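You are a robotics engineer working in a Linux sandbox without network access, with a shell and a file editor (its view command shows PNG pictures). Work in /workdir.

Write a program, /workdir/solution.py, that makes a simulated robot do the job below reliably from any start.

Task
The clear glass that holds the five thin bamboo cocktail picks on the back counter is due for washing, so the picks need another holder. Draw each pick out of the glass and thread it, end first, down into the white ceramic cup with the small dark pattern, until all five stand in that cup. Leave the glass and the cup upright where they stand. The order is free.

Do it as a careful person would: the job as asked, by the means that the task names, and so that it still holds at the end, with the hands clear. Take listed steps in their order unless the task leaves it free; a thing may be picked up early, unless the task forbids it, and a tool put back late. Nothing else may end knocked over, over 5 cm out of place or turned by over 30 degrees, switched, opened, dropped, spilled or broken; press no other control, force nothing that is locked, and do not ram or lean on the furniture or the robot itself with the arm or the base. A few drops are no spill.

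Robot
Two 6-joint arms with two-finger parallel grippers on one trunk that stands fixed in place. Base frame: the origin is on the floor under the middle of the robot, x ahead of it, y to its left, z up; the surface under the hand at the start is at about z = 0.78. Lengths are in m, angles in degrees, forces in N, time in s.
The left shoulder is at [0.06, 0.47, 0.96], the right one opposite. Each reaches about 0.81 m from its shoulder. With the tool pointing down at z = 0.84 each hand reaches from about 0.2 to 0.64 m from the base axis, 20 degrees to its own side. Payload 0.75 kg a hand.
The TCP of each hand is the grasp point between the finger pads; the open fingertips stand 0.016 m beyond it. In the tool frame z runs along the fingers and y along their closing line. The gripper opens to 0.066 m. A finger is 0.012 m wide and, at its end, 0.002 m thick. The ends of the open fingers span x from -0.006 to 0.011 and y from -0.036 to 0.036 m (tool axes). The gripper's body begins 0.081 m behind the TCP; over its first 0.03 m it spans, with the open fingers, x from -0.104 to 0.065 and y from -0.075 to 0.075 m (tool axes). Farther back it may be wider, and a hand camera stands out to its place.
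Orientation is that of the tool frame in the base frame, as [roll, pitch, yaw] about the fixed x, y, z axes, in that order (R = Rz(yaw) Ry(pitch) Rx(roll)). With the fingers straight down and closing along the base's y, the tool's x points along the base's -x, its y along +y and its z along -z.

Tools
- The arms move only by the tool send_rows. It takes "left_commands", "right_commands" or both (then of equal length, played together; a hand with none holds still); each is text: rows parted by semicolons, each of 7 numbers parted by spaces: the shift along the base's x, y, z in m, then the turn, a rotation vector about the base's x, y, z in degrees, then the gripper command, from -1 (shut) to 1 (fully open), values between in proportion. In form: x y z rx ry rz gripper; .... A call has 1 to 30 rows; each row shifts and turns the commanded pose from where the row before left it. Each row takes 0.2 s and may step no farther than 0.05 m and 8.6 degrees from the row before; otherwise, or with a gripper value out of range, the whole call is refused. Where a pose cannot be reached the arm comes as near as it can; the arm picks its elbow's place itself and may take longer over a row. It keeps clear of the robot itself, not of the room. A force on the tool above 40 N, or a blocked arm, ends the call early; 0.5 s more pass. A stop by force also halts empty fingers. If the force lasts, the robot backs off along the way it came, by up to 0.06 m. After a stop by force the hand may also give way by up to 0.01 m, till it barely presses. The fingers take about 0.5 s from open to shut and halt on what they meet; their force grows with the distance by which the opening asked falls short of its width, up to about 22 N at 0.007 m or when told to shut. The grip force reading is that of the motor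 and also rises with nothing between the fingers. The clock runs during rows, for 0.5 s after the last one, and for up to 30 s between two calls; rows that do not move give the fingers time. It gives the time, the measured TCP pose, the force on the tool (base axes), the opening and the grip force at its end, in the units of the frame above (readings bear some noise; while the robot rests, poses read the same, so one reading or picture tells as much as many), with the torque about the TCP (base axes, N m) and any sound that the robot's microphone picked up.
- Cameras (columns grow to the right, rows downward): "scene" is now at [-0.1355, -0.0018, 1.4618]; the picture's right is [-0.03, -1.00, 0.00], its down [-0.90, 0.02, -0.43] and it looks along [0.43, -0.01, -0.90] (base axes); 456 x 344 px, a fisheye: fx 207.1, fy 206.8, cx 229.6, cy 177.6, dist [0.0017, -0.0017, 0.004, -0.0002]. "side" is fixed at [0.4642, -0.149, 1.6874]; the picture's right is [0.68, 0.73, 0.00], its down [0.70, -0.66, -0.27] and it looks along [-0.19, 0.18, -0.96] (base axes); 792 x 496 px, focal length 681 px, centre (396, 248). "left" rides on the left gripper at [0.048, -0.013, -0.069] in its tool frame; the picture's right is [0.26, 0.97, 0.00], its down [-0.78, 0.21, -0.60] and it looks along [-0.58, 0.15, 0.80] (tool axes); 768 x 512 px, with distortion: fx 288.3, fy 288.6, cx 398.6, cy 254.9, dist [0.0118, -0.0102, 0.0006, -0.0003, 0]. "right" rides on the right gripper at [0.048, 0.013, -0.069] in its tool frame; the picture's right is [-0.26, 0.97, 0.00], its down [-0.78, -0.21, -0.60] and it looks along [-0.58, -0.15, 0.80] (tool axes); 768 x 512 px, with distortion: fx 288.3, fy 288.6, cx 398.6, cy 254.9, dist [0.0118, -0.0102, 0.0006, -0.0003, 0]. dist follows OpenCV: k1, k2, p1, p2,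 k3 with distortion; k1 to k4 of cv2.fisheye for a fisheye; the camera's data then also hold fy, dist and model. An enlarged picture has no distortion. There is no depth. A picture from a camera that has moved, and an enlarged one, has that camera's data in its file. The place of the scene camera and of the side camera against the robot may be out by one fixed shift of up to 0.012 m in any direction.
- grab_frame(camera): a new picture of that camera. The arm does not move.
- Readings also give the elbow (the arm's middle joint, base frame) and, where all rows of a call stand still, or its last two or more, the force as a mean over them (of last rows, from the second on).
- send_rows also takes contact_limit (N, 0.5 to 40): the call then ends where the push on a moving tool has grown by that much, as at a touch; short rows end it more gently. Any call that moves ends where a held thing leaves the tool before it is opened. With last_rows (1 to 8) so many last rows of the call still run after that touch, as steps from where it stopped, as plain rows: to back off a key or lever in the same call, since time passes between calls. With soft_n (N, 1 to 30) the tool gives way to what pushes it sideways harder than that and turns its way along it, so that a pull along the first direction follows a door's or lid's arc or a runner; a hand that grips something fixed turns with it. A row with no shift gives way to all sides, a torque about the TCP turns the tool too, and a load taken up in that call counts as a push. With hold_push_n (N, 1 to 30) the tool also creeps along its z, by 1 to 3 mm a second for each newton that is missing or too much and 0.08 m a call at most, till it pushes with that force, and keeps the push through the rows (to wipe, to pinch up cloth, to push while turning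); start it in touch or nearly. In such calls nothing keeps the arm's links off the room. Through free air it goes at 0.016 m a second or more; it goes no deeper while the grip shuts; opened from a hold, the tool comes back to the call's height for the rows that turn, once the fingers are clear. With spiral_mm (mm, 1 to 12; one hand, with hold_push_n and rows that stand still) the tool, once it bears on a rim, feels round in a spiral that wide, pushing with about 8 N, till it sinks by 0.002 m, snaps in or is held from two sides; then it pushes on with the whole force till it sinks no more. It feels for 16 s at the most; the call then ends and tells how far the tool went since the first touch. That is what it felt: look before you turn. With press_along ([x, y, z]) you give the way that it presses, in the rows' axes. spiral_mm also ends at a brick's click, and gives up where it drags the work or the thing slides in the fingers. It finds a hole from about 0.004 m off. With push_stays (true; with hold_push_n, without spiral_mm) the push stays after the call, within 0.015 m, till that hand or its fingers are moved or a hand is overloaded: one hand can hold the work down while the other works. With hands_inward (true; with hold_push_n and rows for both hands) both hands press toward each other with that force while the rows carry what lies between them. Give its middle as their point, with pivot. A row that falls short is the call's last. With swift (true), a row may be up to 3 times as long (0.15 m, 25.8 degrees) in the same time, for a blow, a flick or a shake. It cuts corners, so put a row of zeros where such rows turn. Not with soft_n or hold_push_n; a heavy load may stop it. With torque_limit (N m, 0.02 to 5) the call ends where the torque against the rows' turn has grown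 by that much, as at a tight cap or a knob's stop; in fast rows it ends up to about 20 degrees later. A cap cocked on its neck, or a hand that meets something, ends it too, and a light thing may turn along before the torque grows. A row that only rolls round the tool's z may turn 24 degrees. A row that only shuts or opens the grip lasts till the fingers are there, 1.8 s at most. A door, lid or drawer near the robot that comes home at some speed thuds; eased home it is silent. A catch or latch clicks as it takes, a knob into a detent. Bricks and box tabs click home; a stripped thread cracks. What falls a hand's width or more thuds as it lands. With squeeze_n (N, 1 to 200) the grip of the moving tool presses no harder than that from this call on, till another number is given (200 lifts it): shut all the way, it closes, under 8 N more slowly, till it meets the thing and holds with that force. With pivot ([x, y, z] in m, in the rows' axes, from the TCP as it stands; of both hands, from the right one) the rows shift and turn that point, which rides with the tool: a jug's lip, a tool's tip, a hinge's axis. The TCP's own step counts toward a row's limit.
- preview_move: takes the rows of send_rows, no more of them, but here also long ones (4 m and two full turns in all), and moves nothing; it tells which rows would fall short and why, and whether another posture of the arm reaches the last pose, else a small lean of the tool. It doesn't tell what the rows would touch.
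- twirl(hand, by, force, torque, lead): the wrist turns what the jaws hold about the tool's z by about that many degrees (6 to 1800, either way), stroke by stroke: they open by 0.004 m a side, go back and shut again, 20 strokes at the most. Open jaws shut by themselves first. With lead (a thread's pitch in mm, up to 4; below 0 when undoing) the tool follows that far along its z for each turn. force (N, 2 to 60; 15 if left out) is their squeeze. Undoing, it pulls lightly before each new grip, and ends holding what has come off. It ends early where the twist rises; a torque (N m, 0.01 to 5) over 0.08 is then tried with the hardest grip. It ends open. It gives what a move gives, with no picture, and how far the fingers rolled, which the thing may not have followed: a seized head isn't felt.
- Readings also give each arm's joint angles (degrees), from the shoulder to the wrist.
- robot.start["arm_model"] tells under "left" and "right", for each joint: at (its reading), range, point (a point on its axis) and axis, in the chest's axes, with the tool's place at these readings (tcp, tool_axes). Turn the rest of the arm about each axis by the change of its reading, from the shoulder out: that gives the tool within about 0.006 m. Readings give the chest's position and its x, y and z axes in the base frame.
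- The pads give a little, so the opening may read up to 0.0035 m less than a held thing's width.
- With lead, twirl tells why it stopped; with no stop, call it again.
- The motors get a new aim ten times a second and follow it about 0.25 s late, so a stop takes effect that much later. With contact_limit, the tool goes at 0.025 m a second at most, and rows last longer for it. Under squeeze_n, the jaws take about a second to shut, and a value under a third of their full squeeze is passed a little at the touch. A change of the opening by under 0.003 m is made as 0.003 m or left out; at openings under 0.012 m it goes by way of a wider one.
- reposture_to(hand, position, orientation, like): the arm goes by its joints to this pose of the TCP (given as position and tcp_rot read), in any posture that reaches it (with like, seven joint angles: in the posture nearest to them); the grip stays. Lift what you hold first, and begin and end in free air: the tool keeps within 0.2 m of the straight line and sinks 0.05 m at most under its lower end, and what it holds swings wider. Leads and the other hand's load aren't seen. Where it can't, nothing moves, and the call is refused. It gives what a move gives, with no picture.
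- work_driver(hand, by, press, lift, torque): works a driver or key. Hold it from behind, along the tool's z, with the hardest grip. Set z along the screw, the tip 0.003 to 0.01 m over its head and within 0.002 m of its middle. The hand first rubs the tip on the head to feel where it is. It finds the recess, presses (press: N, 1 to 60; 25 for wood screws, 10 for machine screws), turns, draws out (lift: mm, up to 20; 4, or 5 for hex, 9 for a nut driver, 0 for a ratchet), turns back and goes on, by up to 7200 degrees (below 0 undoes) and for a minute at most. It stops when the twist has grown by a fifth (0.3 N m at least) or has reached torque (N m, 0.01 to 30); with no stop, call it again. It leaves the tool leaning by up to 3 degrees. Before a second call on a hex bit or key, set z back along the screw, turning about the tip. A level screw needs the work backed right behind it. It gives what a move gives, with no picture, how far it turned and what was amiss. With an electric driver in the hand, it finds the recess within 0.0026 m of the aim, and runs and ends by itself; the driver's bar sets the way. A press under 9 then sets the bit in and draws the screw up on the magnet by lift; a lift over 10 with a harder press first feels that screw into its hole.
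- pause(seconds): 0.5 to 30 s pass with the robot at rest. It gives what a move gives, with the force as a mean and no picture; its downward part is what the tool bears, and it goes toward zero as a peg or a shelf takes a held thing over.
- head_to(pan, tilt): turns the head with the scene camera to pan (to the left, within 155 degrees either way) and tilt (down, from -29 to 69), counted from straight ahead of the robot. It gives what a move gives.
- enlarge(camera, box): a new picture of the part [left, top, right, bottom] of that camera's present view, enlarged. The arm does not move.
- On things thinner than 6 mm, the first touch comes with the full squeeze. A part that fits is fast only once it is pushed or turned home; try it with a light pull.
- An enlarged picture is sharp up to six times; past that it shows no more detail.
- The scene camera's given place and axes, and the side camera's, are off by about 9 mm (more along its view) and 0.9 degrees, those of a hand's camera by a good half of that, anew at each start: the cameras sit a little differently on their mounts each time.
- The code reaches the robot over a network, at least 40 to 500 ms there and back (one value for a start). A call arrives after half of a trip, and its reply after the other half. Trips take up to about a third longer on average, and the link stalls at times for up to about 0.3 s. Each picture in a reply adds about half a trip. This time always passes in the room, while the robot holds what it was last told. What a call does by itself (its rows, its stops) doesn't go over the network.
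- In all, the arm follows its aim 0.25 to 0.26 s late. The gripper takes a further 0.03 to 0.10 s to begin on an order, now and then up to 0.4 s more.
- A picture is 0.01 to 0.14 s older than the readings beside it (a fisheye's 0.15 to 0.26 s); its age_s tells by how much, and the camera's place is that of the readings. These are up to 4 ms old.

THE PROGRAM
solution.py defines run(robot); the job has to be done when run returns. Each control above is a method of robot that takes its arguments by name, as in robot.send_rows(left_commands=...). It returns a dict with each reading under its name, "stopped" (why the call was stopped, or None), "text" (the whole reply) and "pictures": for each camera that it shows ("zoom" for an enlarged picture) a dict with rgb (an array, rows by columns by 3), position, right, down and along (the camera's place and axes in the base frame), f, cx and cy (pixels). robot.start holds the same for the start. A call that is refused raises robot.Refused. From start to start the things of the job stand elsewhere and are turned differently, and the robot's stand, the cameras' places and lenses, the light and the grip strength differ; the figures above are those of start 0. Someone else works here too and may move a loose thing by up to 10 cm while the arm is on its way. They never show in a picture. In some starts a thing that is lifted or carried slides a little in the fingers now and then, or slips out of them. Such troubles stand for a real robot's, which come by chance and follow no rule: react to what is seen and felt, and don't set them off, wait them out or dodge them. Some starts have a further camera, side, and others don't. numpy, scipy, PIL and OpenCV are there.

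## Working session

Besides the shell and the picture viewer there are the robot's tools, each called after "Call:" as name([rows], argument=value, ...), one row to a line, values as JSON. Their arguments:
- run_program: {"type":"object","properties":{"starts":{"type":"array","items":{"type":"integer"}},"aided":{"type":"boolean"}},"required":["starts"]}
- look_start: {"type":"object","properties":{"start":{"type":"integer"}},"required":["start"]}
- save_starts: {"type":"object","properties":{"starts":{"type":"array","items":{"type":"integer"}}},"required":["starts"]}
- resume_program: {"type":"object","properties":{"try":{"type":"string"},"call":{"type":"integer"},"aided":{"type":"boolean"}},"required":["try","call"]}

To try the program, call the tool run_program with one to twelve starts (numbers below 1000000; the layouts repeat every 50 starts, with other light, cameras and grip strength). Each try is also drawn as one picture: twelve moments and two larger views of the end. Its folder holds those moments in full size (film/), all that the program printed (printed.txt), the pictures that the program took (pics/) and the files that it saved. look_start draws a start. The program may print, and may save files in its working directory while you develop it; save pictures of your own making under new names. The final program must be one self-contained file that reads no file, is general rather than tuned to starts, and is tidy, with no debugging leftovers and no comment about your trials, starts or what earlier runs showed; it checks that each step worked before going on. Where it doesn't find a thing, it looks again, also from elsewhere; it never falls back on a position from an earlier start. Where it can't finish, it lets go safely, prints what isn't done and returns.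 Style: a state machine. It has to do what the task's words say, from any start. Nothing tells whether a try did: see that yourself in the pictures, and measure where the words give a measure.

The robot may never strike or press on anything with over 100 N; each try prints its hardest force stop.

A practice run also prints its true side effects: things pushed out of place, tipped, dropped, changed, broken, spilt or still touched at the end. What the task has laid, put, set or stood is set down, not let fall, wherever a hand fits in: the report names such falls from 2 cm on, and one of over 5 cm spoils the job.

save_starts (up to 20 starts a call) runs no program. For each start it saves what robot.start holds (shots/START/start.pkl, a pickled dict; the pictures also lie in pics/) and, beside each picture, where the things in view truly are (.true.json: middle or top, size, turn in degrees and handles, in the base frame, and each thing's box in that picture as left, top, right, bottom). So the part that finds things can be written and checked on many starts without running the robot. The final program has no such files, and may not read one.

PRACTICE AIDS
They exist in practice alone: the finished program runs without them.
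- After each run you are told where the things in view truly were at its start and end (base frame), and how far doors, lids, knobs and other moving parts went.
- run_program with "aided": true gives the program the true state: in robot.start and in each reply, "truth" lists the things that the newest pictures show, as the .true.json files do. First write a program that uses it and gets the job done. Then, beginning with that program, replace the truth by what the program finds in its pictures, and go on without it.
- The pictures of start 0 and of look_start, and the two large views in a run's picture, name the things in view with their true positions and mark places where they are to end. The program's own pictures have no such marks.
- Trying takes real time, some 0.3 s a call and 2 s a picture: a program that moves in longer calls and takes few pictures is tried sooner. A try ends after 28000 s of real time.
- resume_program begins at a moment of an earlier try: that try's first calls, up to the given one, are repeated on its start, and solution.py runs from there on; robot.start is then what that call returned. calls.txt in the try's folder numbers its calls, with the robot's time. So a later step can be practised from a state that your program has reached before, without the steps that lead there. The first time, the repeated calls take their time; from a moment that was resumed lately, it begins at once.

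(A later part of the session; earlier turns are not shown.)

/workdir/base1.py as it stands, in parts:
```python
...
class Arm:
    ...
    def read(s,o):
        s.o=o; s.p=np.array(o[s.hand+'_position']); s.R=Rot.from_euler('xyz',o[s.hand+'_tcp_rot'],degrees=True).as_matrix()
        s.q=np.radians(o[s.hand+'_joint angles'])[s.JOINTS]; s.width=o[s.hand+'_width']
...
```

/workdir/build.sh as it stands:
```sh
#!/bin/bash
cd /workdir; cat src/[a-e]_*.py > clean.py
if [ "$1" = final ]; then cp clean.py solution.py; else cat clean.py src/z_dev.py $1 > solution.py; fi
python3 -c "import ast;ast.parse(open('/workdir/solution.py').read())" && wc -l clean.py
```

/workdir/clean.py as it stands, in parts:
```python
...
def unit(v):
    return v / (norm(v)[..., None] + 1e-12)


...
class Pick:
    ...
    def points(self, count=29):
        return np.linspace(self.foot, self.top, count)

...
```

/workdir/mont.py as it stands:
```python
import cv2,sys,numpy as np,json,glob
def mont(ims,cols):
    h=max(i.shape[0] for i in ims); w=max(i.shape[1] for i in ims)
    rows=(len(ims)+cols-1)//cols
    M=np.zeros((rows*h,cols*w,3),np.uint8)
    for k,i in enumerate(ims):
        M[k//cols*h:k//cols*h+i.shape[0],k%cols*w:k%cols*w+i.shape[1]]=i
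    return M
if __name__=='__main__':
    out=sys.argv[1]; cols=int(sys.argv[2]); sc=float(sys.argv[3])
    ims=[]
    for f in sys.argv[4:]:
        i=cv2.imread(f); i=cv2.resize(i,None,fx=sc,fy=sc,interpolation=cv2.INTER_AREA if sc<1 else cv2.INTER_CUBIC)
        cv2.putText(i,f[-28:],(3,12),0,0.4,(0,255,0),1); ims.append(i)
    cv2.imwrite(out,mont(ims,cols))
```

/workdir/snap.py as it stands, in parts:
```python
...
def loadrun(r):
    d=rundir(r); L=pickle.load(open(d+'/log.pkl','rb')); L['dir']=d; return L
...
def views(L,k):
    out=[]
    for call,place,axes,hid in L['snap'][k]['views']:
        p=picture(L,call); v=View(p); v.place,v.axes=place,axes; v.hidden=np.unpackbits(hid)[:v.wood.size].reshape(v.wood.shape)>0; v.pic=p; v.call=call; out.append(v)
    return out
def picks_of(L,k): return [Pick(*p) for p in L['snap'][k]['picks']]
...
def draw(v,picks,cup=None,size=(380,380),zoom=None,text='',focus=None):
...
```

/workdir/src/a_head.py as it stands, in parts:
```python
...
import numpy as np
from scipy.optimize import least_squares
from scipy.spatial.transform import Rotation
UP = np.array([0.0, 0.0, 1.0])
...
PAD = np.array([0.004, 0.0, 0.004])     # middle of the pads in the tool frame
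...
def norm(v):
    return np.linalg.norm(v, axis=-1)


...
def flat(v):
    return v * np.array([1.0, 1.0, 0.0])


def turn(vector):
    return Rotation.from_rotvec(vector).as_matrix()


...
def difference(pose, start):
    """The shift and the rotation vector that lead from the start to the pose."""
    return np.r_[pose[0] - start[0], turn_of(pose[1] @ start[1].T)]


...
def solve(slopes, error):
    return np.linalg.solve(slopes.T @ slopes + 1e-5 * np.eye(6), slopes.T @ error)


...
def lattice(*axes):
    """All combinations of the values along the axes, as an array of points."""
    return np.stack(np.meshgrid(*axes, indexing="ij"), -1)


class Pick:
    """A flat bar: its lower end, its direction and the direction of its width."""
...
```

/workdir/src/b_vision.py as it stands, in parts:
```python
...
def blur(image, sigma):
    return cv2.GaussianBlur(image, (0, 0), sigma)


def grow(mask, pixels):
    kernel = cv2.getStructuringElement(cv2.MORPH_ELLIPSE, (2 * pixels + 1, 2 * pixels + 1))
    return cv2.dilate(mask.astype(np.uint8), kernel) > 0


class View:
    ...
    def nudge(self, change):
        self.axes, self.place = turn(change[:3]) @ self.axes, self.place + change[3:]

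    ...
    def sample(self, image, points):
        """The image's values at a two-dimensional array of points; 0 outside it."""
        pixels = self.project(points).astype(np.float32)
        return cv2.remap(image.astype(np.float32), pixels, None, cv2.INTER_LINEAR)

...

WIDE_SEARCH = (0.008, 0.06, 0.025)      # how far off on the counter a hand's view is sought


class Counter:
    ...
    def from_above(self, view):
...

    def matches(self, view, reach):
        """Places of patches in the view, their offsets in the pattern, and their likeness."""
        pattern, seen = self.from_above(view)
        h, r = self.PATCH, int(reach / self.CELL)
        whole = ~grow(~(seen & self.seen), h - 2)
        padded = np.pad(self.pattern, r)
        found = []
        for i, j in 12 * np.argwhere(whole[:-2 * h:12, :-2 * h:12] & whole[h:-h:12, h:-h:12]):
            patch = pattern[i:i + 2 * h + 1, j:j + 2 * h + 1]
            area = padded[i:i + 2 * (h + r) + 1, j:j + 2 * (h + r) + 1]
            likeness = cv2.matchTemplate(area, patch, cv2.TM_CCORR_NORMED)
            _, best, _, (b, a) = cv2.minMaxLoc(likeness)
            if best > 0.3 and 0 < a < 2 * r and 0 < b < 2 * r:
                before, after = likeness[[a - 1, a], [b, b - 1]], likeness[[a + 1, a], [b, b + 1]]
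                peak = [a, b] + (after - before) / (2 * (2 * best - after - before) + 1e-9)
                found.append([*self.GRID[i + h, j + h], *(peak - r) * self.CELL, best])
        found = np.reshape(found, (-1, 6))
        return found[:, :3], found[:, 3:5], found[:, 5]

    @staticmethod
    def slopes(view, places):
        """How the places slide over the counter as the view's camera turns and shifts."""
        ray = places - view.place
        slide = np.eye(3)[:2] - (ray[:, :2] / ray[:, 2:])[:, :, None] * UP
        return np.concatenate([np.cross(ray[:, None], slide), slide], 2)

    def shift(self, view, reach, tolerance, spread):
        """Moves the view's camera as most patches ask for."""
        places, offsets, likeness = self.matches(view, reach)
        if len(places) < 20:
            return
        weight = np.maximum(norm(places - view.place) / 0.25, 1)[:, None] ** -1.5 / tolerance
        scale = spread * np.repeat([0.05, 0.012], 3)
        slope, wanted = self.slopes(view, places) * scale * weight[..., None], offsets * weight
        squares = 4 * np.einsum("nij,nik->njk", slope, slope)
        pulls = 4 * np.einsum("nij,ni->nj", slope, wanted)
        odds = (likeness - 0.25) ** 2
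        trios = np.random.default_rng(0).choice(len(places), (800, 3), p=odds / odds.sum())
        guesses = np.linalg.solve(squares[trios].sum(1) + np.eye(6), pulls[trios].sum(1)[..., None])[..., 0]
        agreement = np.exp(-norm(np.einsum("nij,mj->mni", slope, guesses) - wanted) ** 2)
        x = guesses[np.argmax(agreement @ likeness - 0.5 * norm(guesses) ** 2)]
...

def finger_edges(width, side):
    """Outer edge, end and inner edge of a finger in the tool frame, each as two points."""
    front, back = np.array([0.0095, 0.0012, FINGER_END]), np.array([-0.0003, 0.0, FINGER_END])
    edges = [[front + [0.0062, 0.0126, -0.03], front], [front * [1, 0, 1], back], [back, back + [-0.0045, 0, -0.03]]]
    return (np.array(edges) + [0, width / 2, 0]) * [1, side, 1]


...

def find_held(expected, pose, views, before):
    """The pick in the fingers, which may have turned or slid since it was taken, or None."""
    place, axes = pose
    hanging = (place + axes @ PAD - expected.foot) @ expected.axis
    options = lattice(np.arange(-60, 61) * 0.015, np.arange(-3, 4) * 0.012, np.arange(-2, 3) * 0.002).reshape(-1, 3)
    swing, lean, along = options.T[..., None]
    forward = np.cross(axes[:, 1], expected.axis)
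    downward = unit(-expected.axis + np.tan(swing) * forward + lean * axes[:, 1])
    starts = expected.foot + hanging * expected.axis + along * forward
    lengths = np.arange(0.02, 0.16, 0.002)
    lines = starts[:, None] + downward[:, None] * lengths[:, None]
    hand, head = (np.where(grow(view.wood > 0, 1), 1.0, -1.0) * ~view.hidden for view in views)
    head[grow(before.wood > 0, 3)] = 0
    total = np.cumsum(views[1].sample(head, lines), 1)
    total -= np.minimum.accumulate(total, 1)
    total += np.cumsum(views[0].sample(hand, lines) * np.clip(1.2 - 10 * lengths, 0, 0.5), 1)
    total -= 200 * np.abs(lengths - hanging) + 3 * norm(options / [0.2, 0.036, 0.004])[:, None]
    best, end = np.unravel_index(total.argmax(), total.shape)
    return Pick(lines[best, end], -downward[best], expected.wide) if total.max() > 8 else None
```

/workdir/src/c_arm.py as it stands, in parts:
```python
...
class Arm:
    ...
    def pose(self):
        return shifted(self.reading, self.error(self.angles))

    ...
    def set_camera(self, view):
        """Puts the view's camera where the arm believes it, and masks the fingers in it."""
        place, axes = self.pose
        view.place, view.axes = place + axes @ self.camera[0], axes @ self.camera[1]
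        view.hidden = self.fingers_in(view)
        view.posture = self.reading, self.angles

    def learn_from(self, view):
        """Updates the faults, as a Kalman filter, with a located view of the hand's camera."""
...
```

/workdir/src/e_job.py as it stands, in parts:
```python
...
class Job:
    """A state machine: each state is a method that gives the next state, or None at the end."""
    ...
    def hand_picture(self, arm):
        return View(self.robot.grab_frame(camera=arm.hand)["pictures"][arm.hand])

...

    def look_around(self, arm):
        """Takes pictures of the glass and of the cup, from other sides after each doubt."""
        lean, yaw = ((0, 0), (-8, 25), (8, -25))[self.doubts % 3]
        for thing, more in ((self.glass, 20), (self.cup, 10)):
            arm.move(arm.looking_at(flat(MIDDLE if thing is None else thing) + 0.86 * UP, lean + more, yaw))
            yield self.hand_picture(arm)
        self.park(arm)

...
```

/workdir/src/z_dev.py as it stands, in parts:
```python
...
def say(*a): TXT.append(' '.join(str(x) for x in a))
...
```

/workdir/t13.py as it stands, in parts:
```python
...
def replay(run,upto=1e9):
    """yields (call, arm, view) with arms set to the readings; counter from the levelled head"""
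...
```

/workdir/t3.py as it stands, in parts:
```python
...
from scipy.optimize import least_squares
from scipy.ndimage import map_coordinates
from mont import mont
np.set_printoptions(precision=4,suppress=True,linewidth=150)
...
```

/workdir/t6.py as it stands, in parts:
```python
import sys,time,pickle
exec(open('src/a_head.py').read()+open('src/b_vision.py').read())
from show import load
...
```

View /workdir/v/a.png

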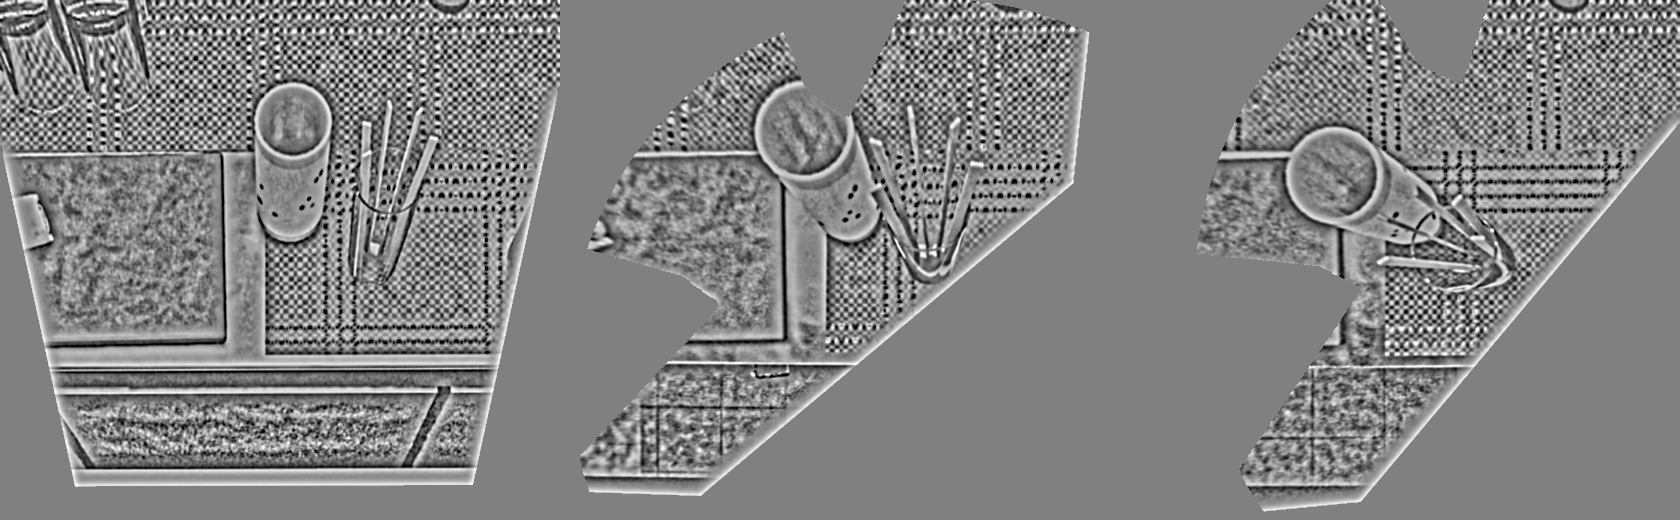

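```bash
cd /workdir && cp src/b_vision.py /tmp/b_old.py && python3 - <<'E'
p='src/b_vision.py'; s=open(p).read()
a=s.index('    def matches(self'); b=s.index('def finger_edges(')
s=s[:a]+'''    def matches(self, view, reach):
        """The places of patches in the view, and their likeness to the pattern at each offset."""
        pattern, seen = self.from_above(view)
        h, r = self.PATCH, int(reach / self.CELL)
        whole = ~grow(~(seen & self.seen), h - 2)
        padded = np.pad(self.pattern, r)
        corners = 12 * np.argwhere(whole[:-2 * h:12, :-2 * h:12] & whole[h:-h:12, h:-h:12])
        likeness = [cv2.matchTemplate(padded[i:i + 2 * (h + r) + 1, j:j + 2 * (h + r) + 1],
                                      pattern[i:i + 2 * h + 1, j:j + 2 * h + 1], cv2.TM_CCORR_NORMED) for i, j in corners]
        return self.GRID[tuple(corners.T + h)], np.maximum(np.reshape(likeness, (-1, 2 * r + 1, 2 * r + 1)), 0) ** 2

    def slopes(self, view, places):
        """By how many cells the places slide over the counter as the view's camera turns and shifts."""
        ray = places - view.place
        slide = np.eye(3)[:2] - (ray[:, :2] / ray[:, 2:])[:, :, None] * UP
        return np.concatenate([np.cross(ray[:, None], slide), slide], 2) / self.CELL

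    @staticmethod
    def climb(likeness, slopes, guesses, steps):
        """Moves guesses uphill on the patches' likeness, dropping the worse half each time; gives the best."""
        maps = likeness, *np.gradient(likeness, axis=(1, 2))
        squares = np.einsum("nij,nik->njk", slopes, slopes)
        for _ in range(steps):
            cells = np.einsum("nij,mj->imn", slopes, guesses) + likeness.shape[1] // 2
            where = [np.broadcast_to(np.arange(len(slopes)), cells.shape[1:]), *cells]
            height, *rise = (map_coordinates(m, where, order=1) for m in maps)
            pull = np.einsum("nij,imn->mj", slopes, np.array(rise)) - guesses
            stiffness = 0.5 * np.tensordot(height, squares, 1) + np.eye(guesses.shape[1])
            better = np.argsort(0.5 * norm(guesses) ** 2 - height.sum(1))[:max(len(guesses) // 2, 8)]
            guesses = (guesses + np.linalg.solve(stiffness, pull[..., None])[..., 0])[better]
        return guesses[0]

    def shift(self, view, reach):
        """Moves the view's camera to where its patches are most like the pattern."""
        places, likeness = self.matches(view, reach)
        if len(places) < 20:
            return
        scale = reach * np.repeat([1.0, 0.3], 3)
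        slopes, size = self.slopes(view, places) * scale, likeness.shape[1]
        peaks = np.column_stack(np.divmod(likeness.reshape(len(places), -1).argmax(1), size)) - size // 2
        odds = likeness.max((1, 2)) + 1e-6
        trios = np.random.default_rng(0).choice(len(places), (400, 3), p=odds / odds.sum())
        rows = slopes[trios].reshape(-1, 6, 6)
        guesses = np.linalg.solve(rows.transpose(0, 2, 1) @ rows + np.eye(6), rows.transpose(0, 2, 1) @ peaks[trios].reshape(-1, 6, 1))
        view.nudge(scale * self.climb(likeness, slopes, np.vstack([np.zeros(6), guesses[..., 0]]), 14))

    def locate(self, view, reaches):
        """Corrects the view's camera; gives how alike the two patterns then are."""
        for reach in reaches:
            self.shift(view, reach)
        pattern, seen = self.from_above(view)
        weight = (seen & self.seen) * np.minimum(0.3 / norm(self.GRID - view.place), 1) ** 3
        mine, theirs = (np.sum(weight * p * p) + 1 for p in (pattern, self.pattern))
        return np.sum(weight * pattern * self.pattern) / np.sqrt(mine * theirs)

    def level(self, head, views):
        """Corrects the head camera's own tilt from located hand views."""
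        scale = np.r_[np.tile(np.repeat([0.05, 0.02], 3), len(views)), np.repeat([0.01, 0.005], 3)]
        slopes, likeness = [], []
        for k, view in enumerate(views):
            places, alike = self.matches(view, 0.005)
            rows = np.zeros((len(places), 2, len(scale)))
            rows[..., 6 * k:6 * k + 6], rows[..., -6:] = self.slopes(view, places), -self.slopes(head, places)
            slopes.append(rows * scale)
            likeness.append(alike)
        changes = scale * self.climb(np.vstack(likeness), np.vstack(slopes), 0 * scale[None], 30)
        for view, change in zip(views + [head], changes.reshape(-1, 6)):
            view.nudge(change)
        self.pattern, self.seen = self.from_above(head)


'''+s[b:]
open(p,'w').write(s)
p='src/a_head.py'; s=open(p).read()
s=s.replace("from scipy.optimize","from scipy.ndimage import map_coordinates\nfrom scipy.optimize")
open(p,'w').write(s)
E
./build.sh; cat > t14.py <<'E'
import sys,time
from t13 import *
for run in sys.argv[2:]:
    out=[]; seen={}; t0=time.time()
    for call,a,v,c in replay(run,int(sys.argv[1])):
        a.set_camera(v); p0=(v.place,v.axes); first=seen.get(a.hand,0)<1; seen[a.hand]=seen.get(a.hand,0)+1
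        f=c.locate(v,(0.06,0.015,0.005) if first else (0.012,0.005)); d=difference((v.place,v.axes),p0); p1=(v.place,v.axes)
        s='#%d%s %.2f %.1f'%(call,a.hand[0],f,1000*norm(d[:3]))
        if f>0.15: a.learn_from(v)
        if a.pose[0][2]>1.0 and not first and call<60:   # would a cold start find it too?
            x=a.faults; a.faults=0*x; a.set_camera(v); a.faults=x; f2=c.locate(v,(0.06,0.015,0.005)); s+='[cold %.2f %.1f]'%(f2,1000*norm(v.place-p1[0]))
        out.append(s)
    print(run,'%.0fs'%(time.time()-t0),'; '.join(out))
E
python3 t14.py 130 009_start21 009_start1
```

```text
1018 clean.py
009_start21 27s #6l 0.41 18.9; #8l 0.40 3.2[cold 0.40 0.2]; #11r 0.38 22.6; #13r 0.44 1.6[cold 0.44 0.1]; #18r 0.39 2.6; #21r 0.34 1.0[cold 0.34 0.1]; #23r 0.35 0.6[cold 0.35 0.0]; #26l 0.48 1.5[cold 0.48 0.0]; #28l 0.39 0.9[cold 0.39 0.2]; #33r 0.21 1.4; #35r 0.20 0.5; #37r 0.22 0.5; #39r 0.22 0.3; #41r 0.23 0.1; #45r 0.51 1.8[cold 0.51 0.6]; #53r 0.44 0.9[cold 0.44 0.0]; #55r 0.45 0.7[cold 0.45 0.0]; #58l 0.41 0.7[cold 0.41 0.1]; #60l 0.40 0.9; #65r 0.41 0.9; #67r 0.41 0.3; #69r 0.37 0.7; #73r 0.60 0.7; #76r 0.46 0.2; #84r 0.45 0.8; #86r 0.45 0.5; #89l 0.40 0.3; #91l 0.40 0.7; #96r 0.43 0.2; #98r 0.43 0.5; #100r 0.41 0.3; #104r 0.45 0.7; #112r 0.45 1.0; #114r 0.44 0.5; #117l 0.40 0.5; #119l 0.40 0.5; #124l 0.17 0.8; #126l 0.17 0.6; #128l 0.18 0.4
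009_start1 26s #6l 0.40 15.1; #8l 0.37 2.4[cold 0.37 0.0]; #11r 0.42 7.7; #13r 0.41 2.2[cold 0.41 0.0]; #18l 0.45 4.1; #20l 0.46 0.6; #22l 0.44 0.7; #26l 0.46 2.0[cold 0.46 0.0]; #34l 0.49 1.3[cold 0.49 0.0]; #36l 0.37 2.5[cold 0.37 0.1]; #39r 0.47 1.7[cold 0.47 0.0]; #41r 0.41 0.2[cold 0.41 0.1]; #46r 0.40 0.8; #48r 0.41 0.7; #50r 0.33 0.7; #54r 0.56 1.2[cold 0.56 1.1]; #62r 0.48 1.5; #64r 0.42 0.7; #67l 0.47 1.6; #69l 0.36 1.4; #74r 0.31 1.7; #76r 0.29 0.9; #78r 0.29 0.2; #80r 0.29 0.4; #84r 0.55 0.8; #92r 0.48 0.4; #94r 0.42 0.8; #97l 0.46 1.7; #99l 0.36 1.7; #104r 0.37 0.9; #106r 0.39 1.2; #108r 0.35 0.6; #112r 0.54 3.2; #120r 0.48 1.7; #122r 0.41 0.9; #125l 0.47 1.5; #127l 0.36 1.4
```

```bash
cd /workdir && python3 - <<'E'
from snap import *
ims=[]
L=loadrun('009_start21')
for k in (8,13,14,19,24):
    V=views(L,k); P=picks_of(L,k); pose=L['snap'][k]['extra']
    print(k,'sin angle head ray to swing plane %.2f'%abs(unit(P[0].foot-V[1].place)@pose[1][:,1]))
    ims.append(draw(V[0],P,None,(310,380),text='%d'%k,focus=np.vstack([p.points(3)[:2] for p in P]+[pose[0]])))
for k in (8,13,14,19,24):
    V=views(L,k); P=picks_of(L,k)
    ims.append(draw(V[1],P,None,(310,380),text='%d'%k))
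cv2.imwrite('v/a.png',mont(ims,5))
E
```

```text
8 sin angle head ray to swing plane 0.47
13 sin angle head ray to swing plane 0.34
14 sin angle head ray to swing plane 0.64
19 sin angle head ray to swing plane 0.52
24 sin angle head ray to swing plane 0.43
```

View /workdir/v/a.png

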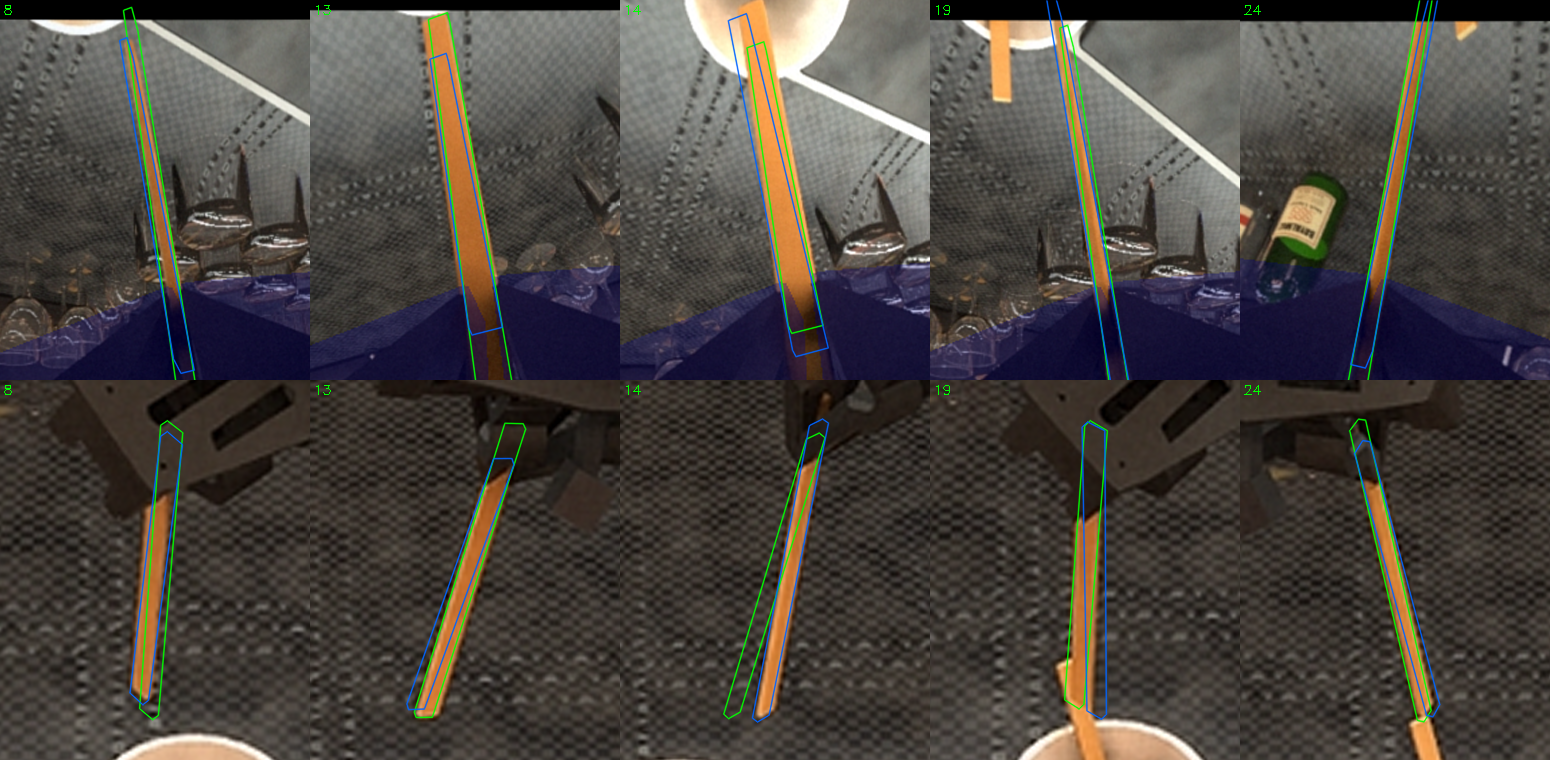

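```bash
cd /workdir && python3 - <<'E'
p='src/b_vision.py'; s=open(p).read()
a=s.index('def find_held(')
s=s[:a]+'''def find_held(expected, pose, views, before):
    """The pick in the fingers, which may have turned or slid since it was taken, or None."""
    place, axes = pose
    hanging = (place + axes @ PAD - expected.foot) @ expected.axis
    options = lattice(np.arange(-60, 61) * 0.015, np.arange(-2, 3) * 0.012, np.arange(-2, 3) * 0.002)
    swing, lean, along = options.reshape(-1, 3).T[..., None]
    forward = np.cross(axes[:, 1], expected.axis)
    downward = unit(-expected.axis + np.tan(swing) * forward + lean * axes[:, 1])
    starts = expected.foot + hanging * expected.axis + along * forward
    lines = starts[:, None] + downward[:, None] * np.arange(0.02, 0.165, 0.002)[:, None]
    weights = np.r_[np.full(27, 0.03), np.full(4, 0.1), 0, np.full(4, -0.1)]
    feet = lines[:, 31:-4]
    score = -0.2 * np.log1p(norm(feet - expected.foot) / 0.003) - 20 * np.abs(along) - 4 * np.abs(lean)
    for view, unknown in zip(views, (views[0].hidden, grow(before.wood > 0, 3))):
        votes = blur(np.where(grow(view.wood > 0, 1), 1.0, -1.0) * ~unknown, 1.0)
        score += sliding_window_view(view.sample(votes, lines), len(weights), axis=1) @ weights
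    best, end = np.unravel_index(score.argmax(), score.shape)
    return Pick(feet[best, end], -downward[best], expected.wide) if score.max() > 0.3 else None
'''
s=s.replace('''WIDE_SEARCH = (0.008, 0.06, 0.025)      # how far off on the counter a hand's view is sought
''','''WIDE, NARROW = (0.06, 0.015, 0.005), (0.01, 0.005)      # how far off a view is sought, step by step
''')
open(p,'w').write(s)
p='src/a_head.py'; s=open(p).read()
s=s.replace("from scipy.ndimage","from numpy.lib.stride_tricks import sliding_window_view\nfrom scipy.ndimage")
open(p,'w').write(s)
p='src/e_job.py'; s=open(p).read()
a=s.index('    def locate(self'); b=s.index('    def look_around')
s=s[:a]+'''    def locate(self, arm, view, reaches):
        """Finds the hand's true pose from its view of the counter; false if the pattern won't fit."""
        arm.set_camera(view)
        found = self.counter.locate(view, reaches) > (0.2 if reaches is WIDE else 0.12)
        if found:
            arm.learn_from(view)
        else:
            arm.set_camera(view)
        return found

    def hand_view(self, arm):
        view = self.hand_picture(arm)
        self.locate(arm, view, NARROW)
        return view

'''+s[b:]
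s=s.replace("WIDE_SEARCH","WIDE")
open(p,'w').write(s)
E
./build.sh; cat > t15.py <<'E'
import sys,time
from snap import *
for run in sys.argv[1:]:
    L=loadrun(run); first=True
    for k,s in enumerate(L['snap']):
        if s['tag']=='survey': first=True
        if s['tag']=='held' and first:
            first=False; V=views(L,k); exp=picks_of(L,k)[0]; pose=s['extra']; out=[]
            pad=pose[0]+pose[1]@PAD
            for sw,sl in((0,0),(0,.012),(0,-.012),(0,.025),(10,0),(-10,0),(-25,0),(10,.012)):
                Rm=turn(np.radians(sw)*pose[1][:,1]); e=Pick(pad+Rm@(exp.foot+sl*exp.axis-pad),Rm@exp.axis,Rm@exp.wide)
                r=find_held(e,pose,V[:2],V[2]); out.append('None' if r is None else '%2.0f/%+3.0f'%(1000*norm(flat(r.foot-exp.foot)),1000*(r.foot-exp.foot)[2]))
            print(run,'%2d sin %.2f'%(k,abs(unit(exp.foot-V[1].place)@pose[1][:,1])),*out)
E
python3 t15.py 009_start21 009_start1 009_start2 009_start3
```

```text
1010 clean.py
009_start21  8 sin 0.47  6/ +1  1/ +8  6/ +1  6/ +1  7/ -1  8/ -1  7/ +1  5/ +3
009_start21 13 sin 0.34  0/ -1  3/ -4  3/ -4  3/ -4  2/ -2  1/ -1  2/ -4  2/ -2
009_start21 19 sin 0.52  9/+19  9/+17  9/+19  5/+25  9/+18 12/+24 13/+22  9/+18
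009_start21 24 sin 0.43 12/ -1  3/+15 12/ -1  6/+24 13/ -2 13/ -3 12/ -1 13/ -2
009_start21 30 sin 0.65  2/ -1  3/ -3  4/ -5  3/ -3  2/ -3  2/ -4  2/ -2  2/ -3
009_start1  4 sin 0.57  2/ -1  2/ -1  2/ -1  2/ -1  2/ +3  2/ +1  1/ -1  2/ +3
009_start1  9 sin 0.55  6/ -0  6/ -0  6/ -0  6/ -0  5/ -0  6/ +1  5/ -1  5/ -0
009_start1 15 sin 0.64  0/ -0  2/ +2  1/ -2  2/ +2  2/ -0  2/ -1  2/ +1  2/ -0
009_start1 20 sin 0.50  2/ +1  4/ +8  1/ +4  1/ +4  0/ +2  1/ +1  1/ +4  0/ +2
009_start1 25 sin 0.68  4/ -1  4/ -1  4/ -1  4/ -1  5/ +1  5/ +1  4/ -1  5/ +1
009_start2  4 sin 0.59  2/ +0  2/ +2  2/ +0  2/ +2  1/ -0  1/ -2  2/ +1  1/ -0
009_start2 10 sin 0.61  9/ -3  9/ -3  9/ -3  9/ -3 10/ -1 10/ -1  9/ -2 10/ -1
009_start2 19 sin 0.69  2/ -2  2/ -2  2/ -2  2/ -2  3/ -1  3/ -2  2/ -4  3/ -1
009_start2 24 sin 0.52  2/ +1  2/ +1  0/ -3  0/ -3  1/ +0  1/ -1  0/ -3  1/ +0
009_start2 30 sin 0.50  4/ -1  4/ -1  3/ -7  4/ -1  3/ -4  3/ -5  4/ -2  3/ -4
009_start3  4 sin 0.57  3/ -1  3/ -1  2/ -3  3/ -1  2/ -4  1/ -5  2/ -3  2/ -3
009_start3  9 sin 0.43  4/ -3  6/ +3  3/ -5  6/ +3  5/ -2  4/ -3  6/ +2  5/ -2
009_start3 16 sin 0.50  0/ +0  2/ +8  6/ +1  2/ +8  1/ +7  1/ +6  1/ +7  1/ +7
009_start3 24 sin 0.40  3/ -3  4/ +4  3/ -3  4/ +4  3/ +4  3/ +5  4/ +3  3/ +4
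009_start3 28 sin 0.63  0/ +1  2/ -1  2/ -1  2/ -1  1/ +1  1/ -1  2/ -1  1/ +1
```

```bash
cd /workdir && python3 - <<'E'
p='src/b_vision.py'; s=open(p).read()
a=s.index('    weights = np.r_[np.full(27')
s=s[:a]+'''    feet = lines[:, 31:-4]
    score = -0.2 * np.log1p(norm(feet - expected.foot) / 0.003) - 20 * np.abs(along) - 4 * np.abs(lean)
    on_pick, past_foot = np.repeat([0.06, 0.2, 0], [27, 4, 5]), np.repeat([0, 0.2], [32, 4])
    for view, unknown in zip(views, (views[0].hidden, grow(before.wood > 0, 3))):
        wood = grow(view.wood > 0, 1)
        for agrees, weights in ((wood, on_pick), (~wood, past_foot)):
            votes = view.sample(blur((agrees - 0.85) * ~unknown, 1.0), lines)
            score += sliding_window_view(votes, len(weights), axis=1) @ weights
    best, end = np.unravel_index(score.argmax(), score.shape)
    seen = max(view.sample(view.wood > 0, lines[None, best, :end + 31]).mean() for view in views)
    return Pick(feet[best, end], -downward[best], expected.wide) if seen > 0.4 else None
'''
open(p,'w').write(s)
E
./build.sh; python3 t15.py 009_start21 009_start1 009_start2 009_start3
```

```text
1013 clean.py
009_start21  8 sin 0.47  6/ +1  1/ +8  6/ +1  6/ +1  7/ -1  8/ -1  7/ +1  5/ +3
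009_start21 13 sin 0.34  2/ +0  2/ +0  1/ -4  2/ +0  1/ -2  1/ -1  2/ +0  1/ -2
009_start21 19 sin 0.52  6/ -1  6/ -1  3/-11  6/ -1  7/ +3  5/ -3  6/ -1  7/ +3
009_start21 24 sin 0.43  0/ +1  2/ +3  2/-11  0/ +1  3/ +3  5/ -2  4/ -2  3/ +3
009_start21 30 sin 0.65  2/ -3  2/ -3  2/ -3  2/ -3  2/ -3  2/ -4  2/ -2  2/ -3
009_start1  4 sin 0.57  2/ -1  2/ -1  2/ -1  2/ -1  2/ +3  2/ +1  1/ -1  2/ +3
009_start1  9 sin 0.55  6/ -0  6/ -0  6/ -0  6/ -0  5/ -0  6/ +1  5/ -1  5/ -0
009_start1 15 sin 0.64  0/ -0  2/ +2  1/ -2  2/ +2  2/ -0  2/ -1  2/ +1  2/ -0
009_start1 20 sin 0.50  2/ +1  4/ +8  1/ +4  1/ +4  0/ +2  1/ +1  1/ +4  0/ +2
009_start1 25 sin 0.68  4/ -1  4/ -1  4/ -1  4/ -1  5/ +1  5/ +1  4/ -1  5/ +1
009_start2  4 sin 0.59  2/ +0  2/ +2  2/ +0  2/ +2  1/ -0  1/ -2  2/ +1  1/ -0
009_start2 10 sin 0.61  9/ -3  9/ -3  9/ -3  9/ -3 10/ -1 10/ -1  9/ -2 10/ -1
009_start2 19 sin 0.69  2/ -2  2/ -2  2/ -2  2/ -2  3/ -1  3/ -2  2/ -4  3/ -1
009_start2 24 sin 0.52  2/ +1  2/ +1  0/ -3  0/ -3  1/ +0  1/ -1  0/ -3  1/ +0
009_start2 30 sin 0.50  4/ -1  4/ -1  4/ -3  4/ -1  3/ -4  3/ -5  4/ -2  3/ -4
009_start3  4 sin 0.57  3/ -1  3/ -1  2/ -3  3/ -1  2/ -4  1/ -5  2/ -3  2/ -3
009_start3  9 sin 0.43  4/ -3  6/ +3  3/ -5  6/ +3  5/ -2  4/ -3  6/ +2  5/ -2
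009_start3 16 sin 0.50  0/ +0  2/ +8  6/ +1  2/ +8  1/ +7  1/ +6  1/ +7  1/ +7
009_start3 24 sin 0.40  3/ -3  4/ +4  3/ -3  4/ +4  3/ +4  3/ +5  4/ +3  3/ +4
009_start3 28 sin 0.63  0/ +1  2/ -1  2/ -1  2/ -1  1/ +1  1/ -1  2/ -1  1/ +1
```

```bash
cd /workdir && cat > src/z_probe.py <<'E'

def _probe(s, tag):
    s.robot.enlarge(camera="scene", box=s.HEAD_BOX)
    T = s.robot.truth or []
    cups = [t for t in T if t['name'] == 'patterned cup']
    if cups:
        c = np.array(cups[0]['centre'])
        say('   probe', tag, '#%d' % s.robot.n, sorted((np.round((np.array(t['centre']) - c * [1, 1, 0]) * 1000).astype(int).tolist(), t.get('tilt')) for t in T if t['name'] == 'bamboo pick' and norm(flat(np.array(t['centre']) - c)) < 0.045))
_let1 = Job.let_go
def _let2(s):
    _probe(s, 'held'); _let1(s); _probe(s, 'open')
Job.let_go = _let2
E
./build.sh src/z_probe.py
```

```text
1013 clean.py
```

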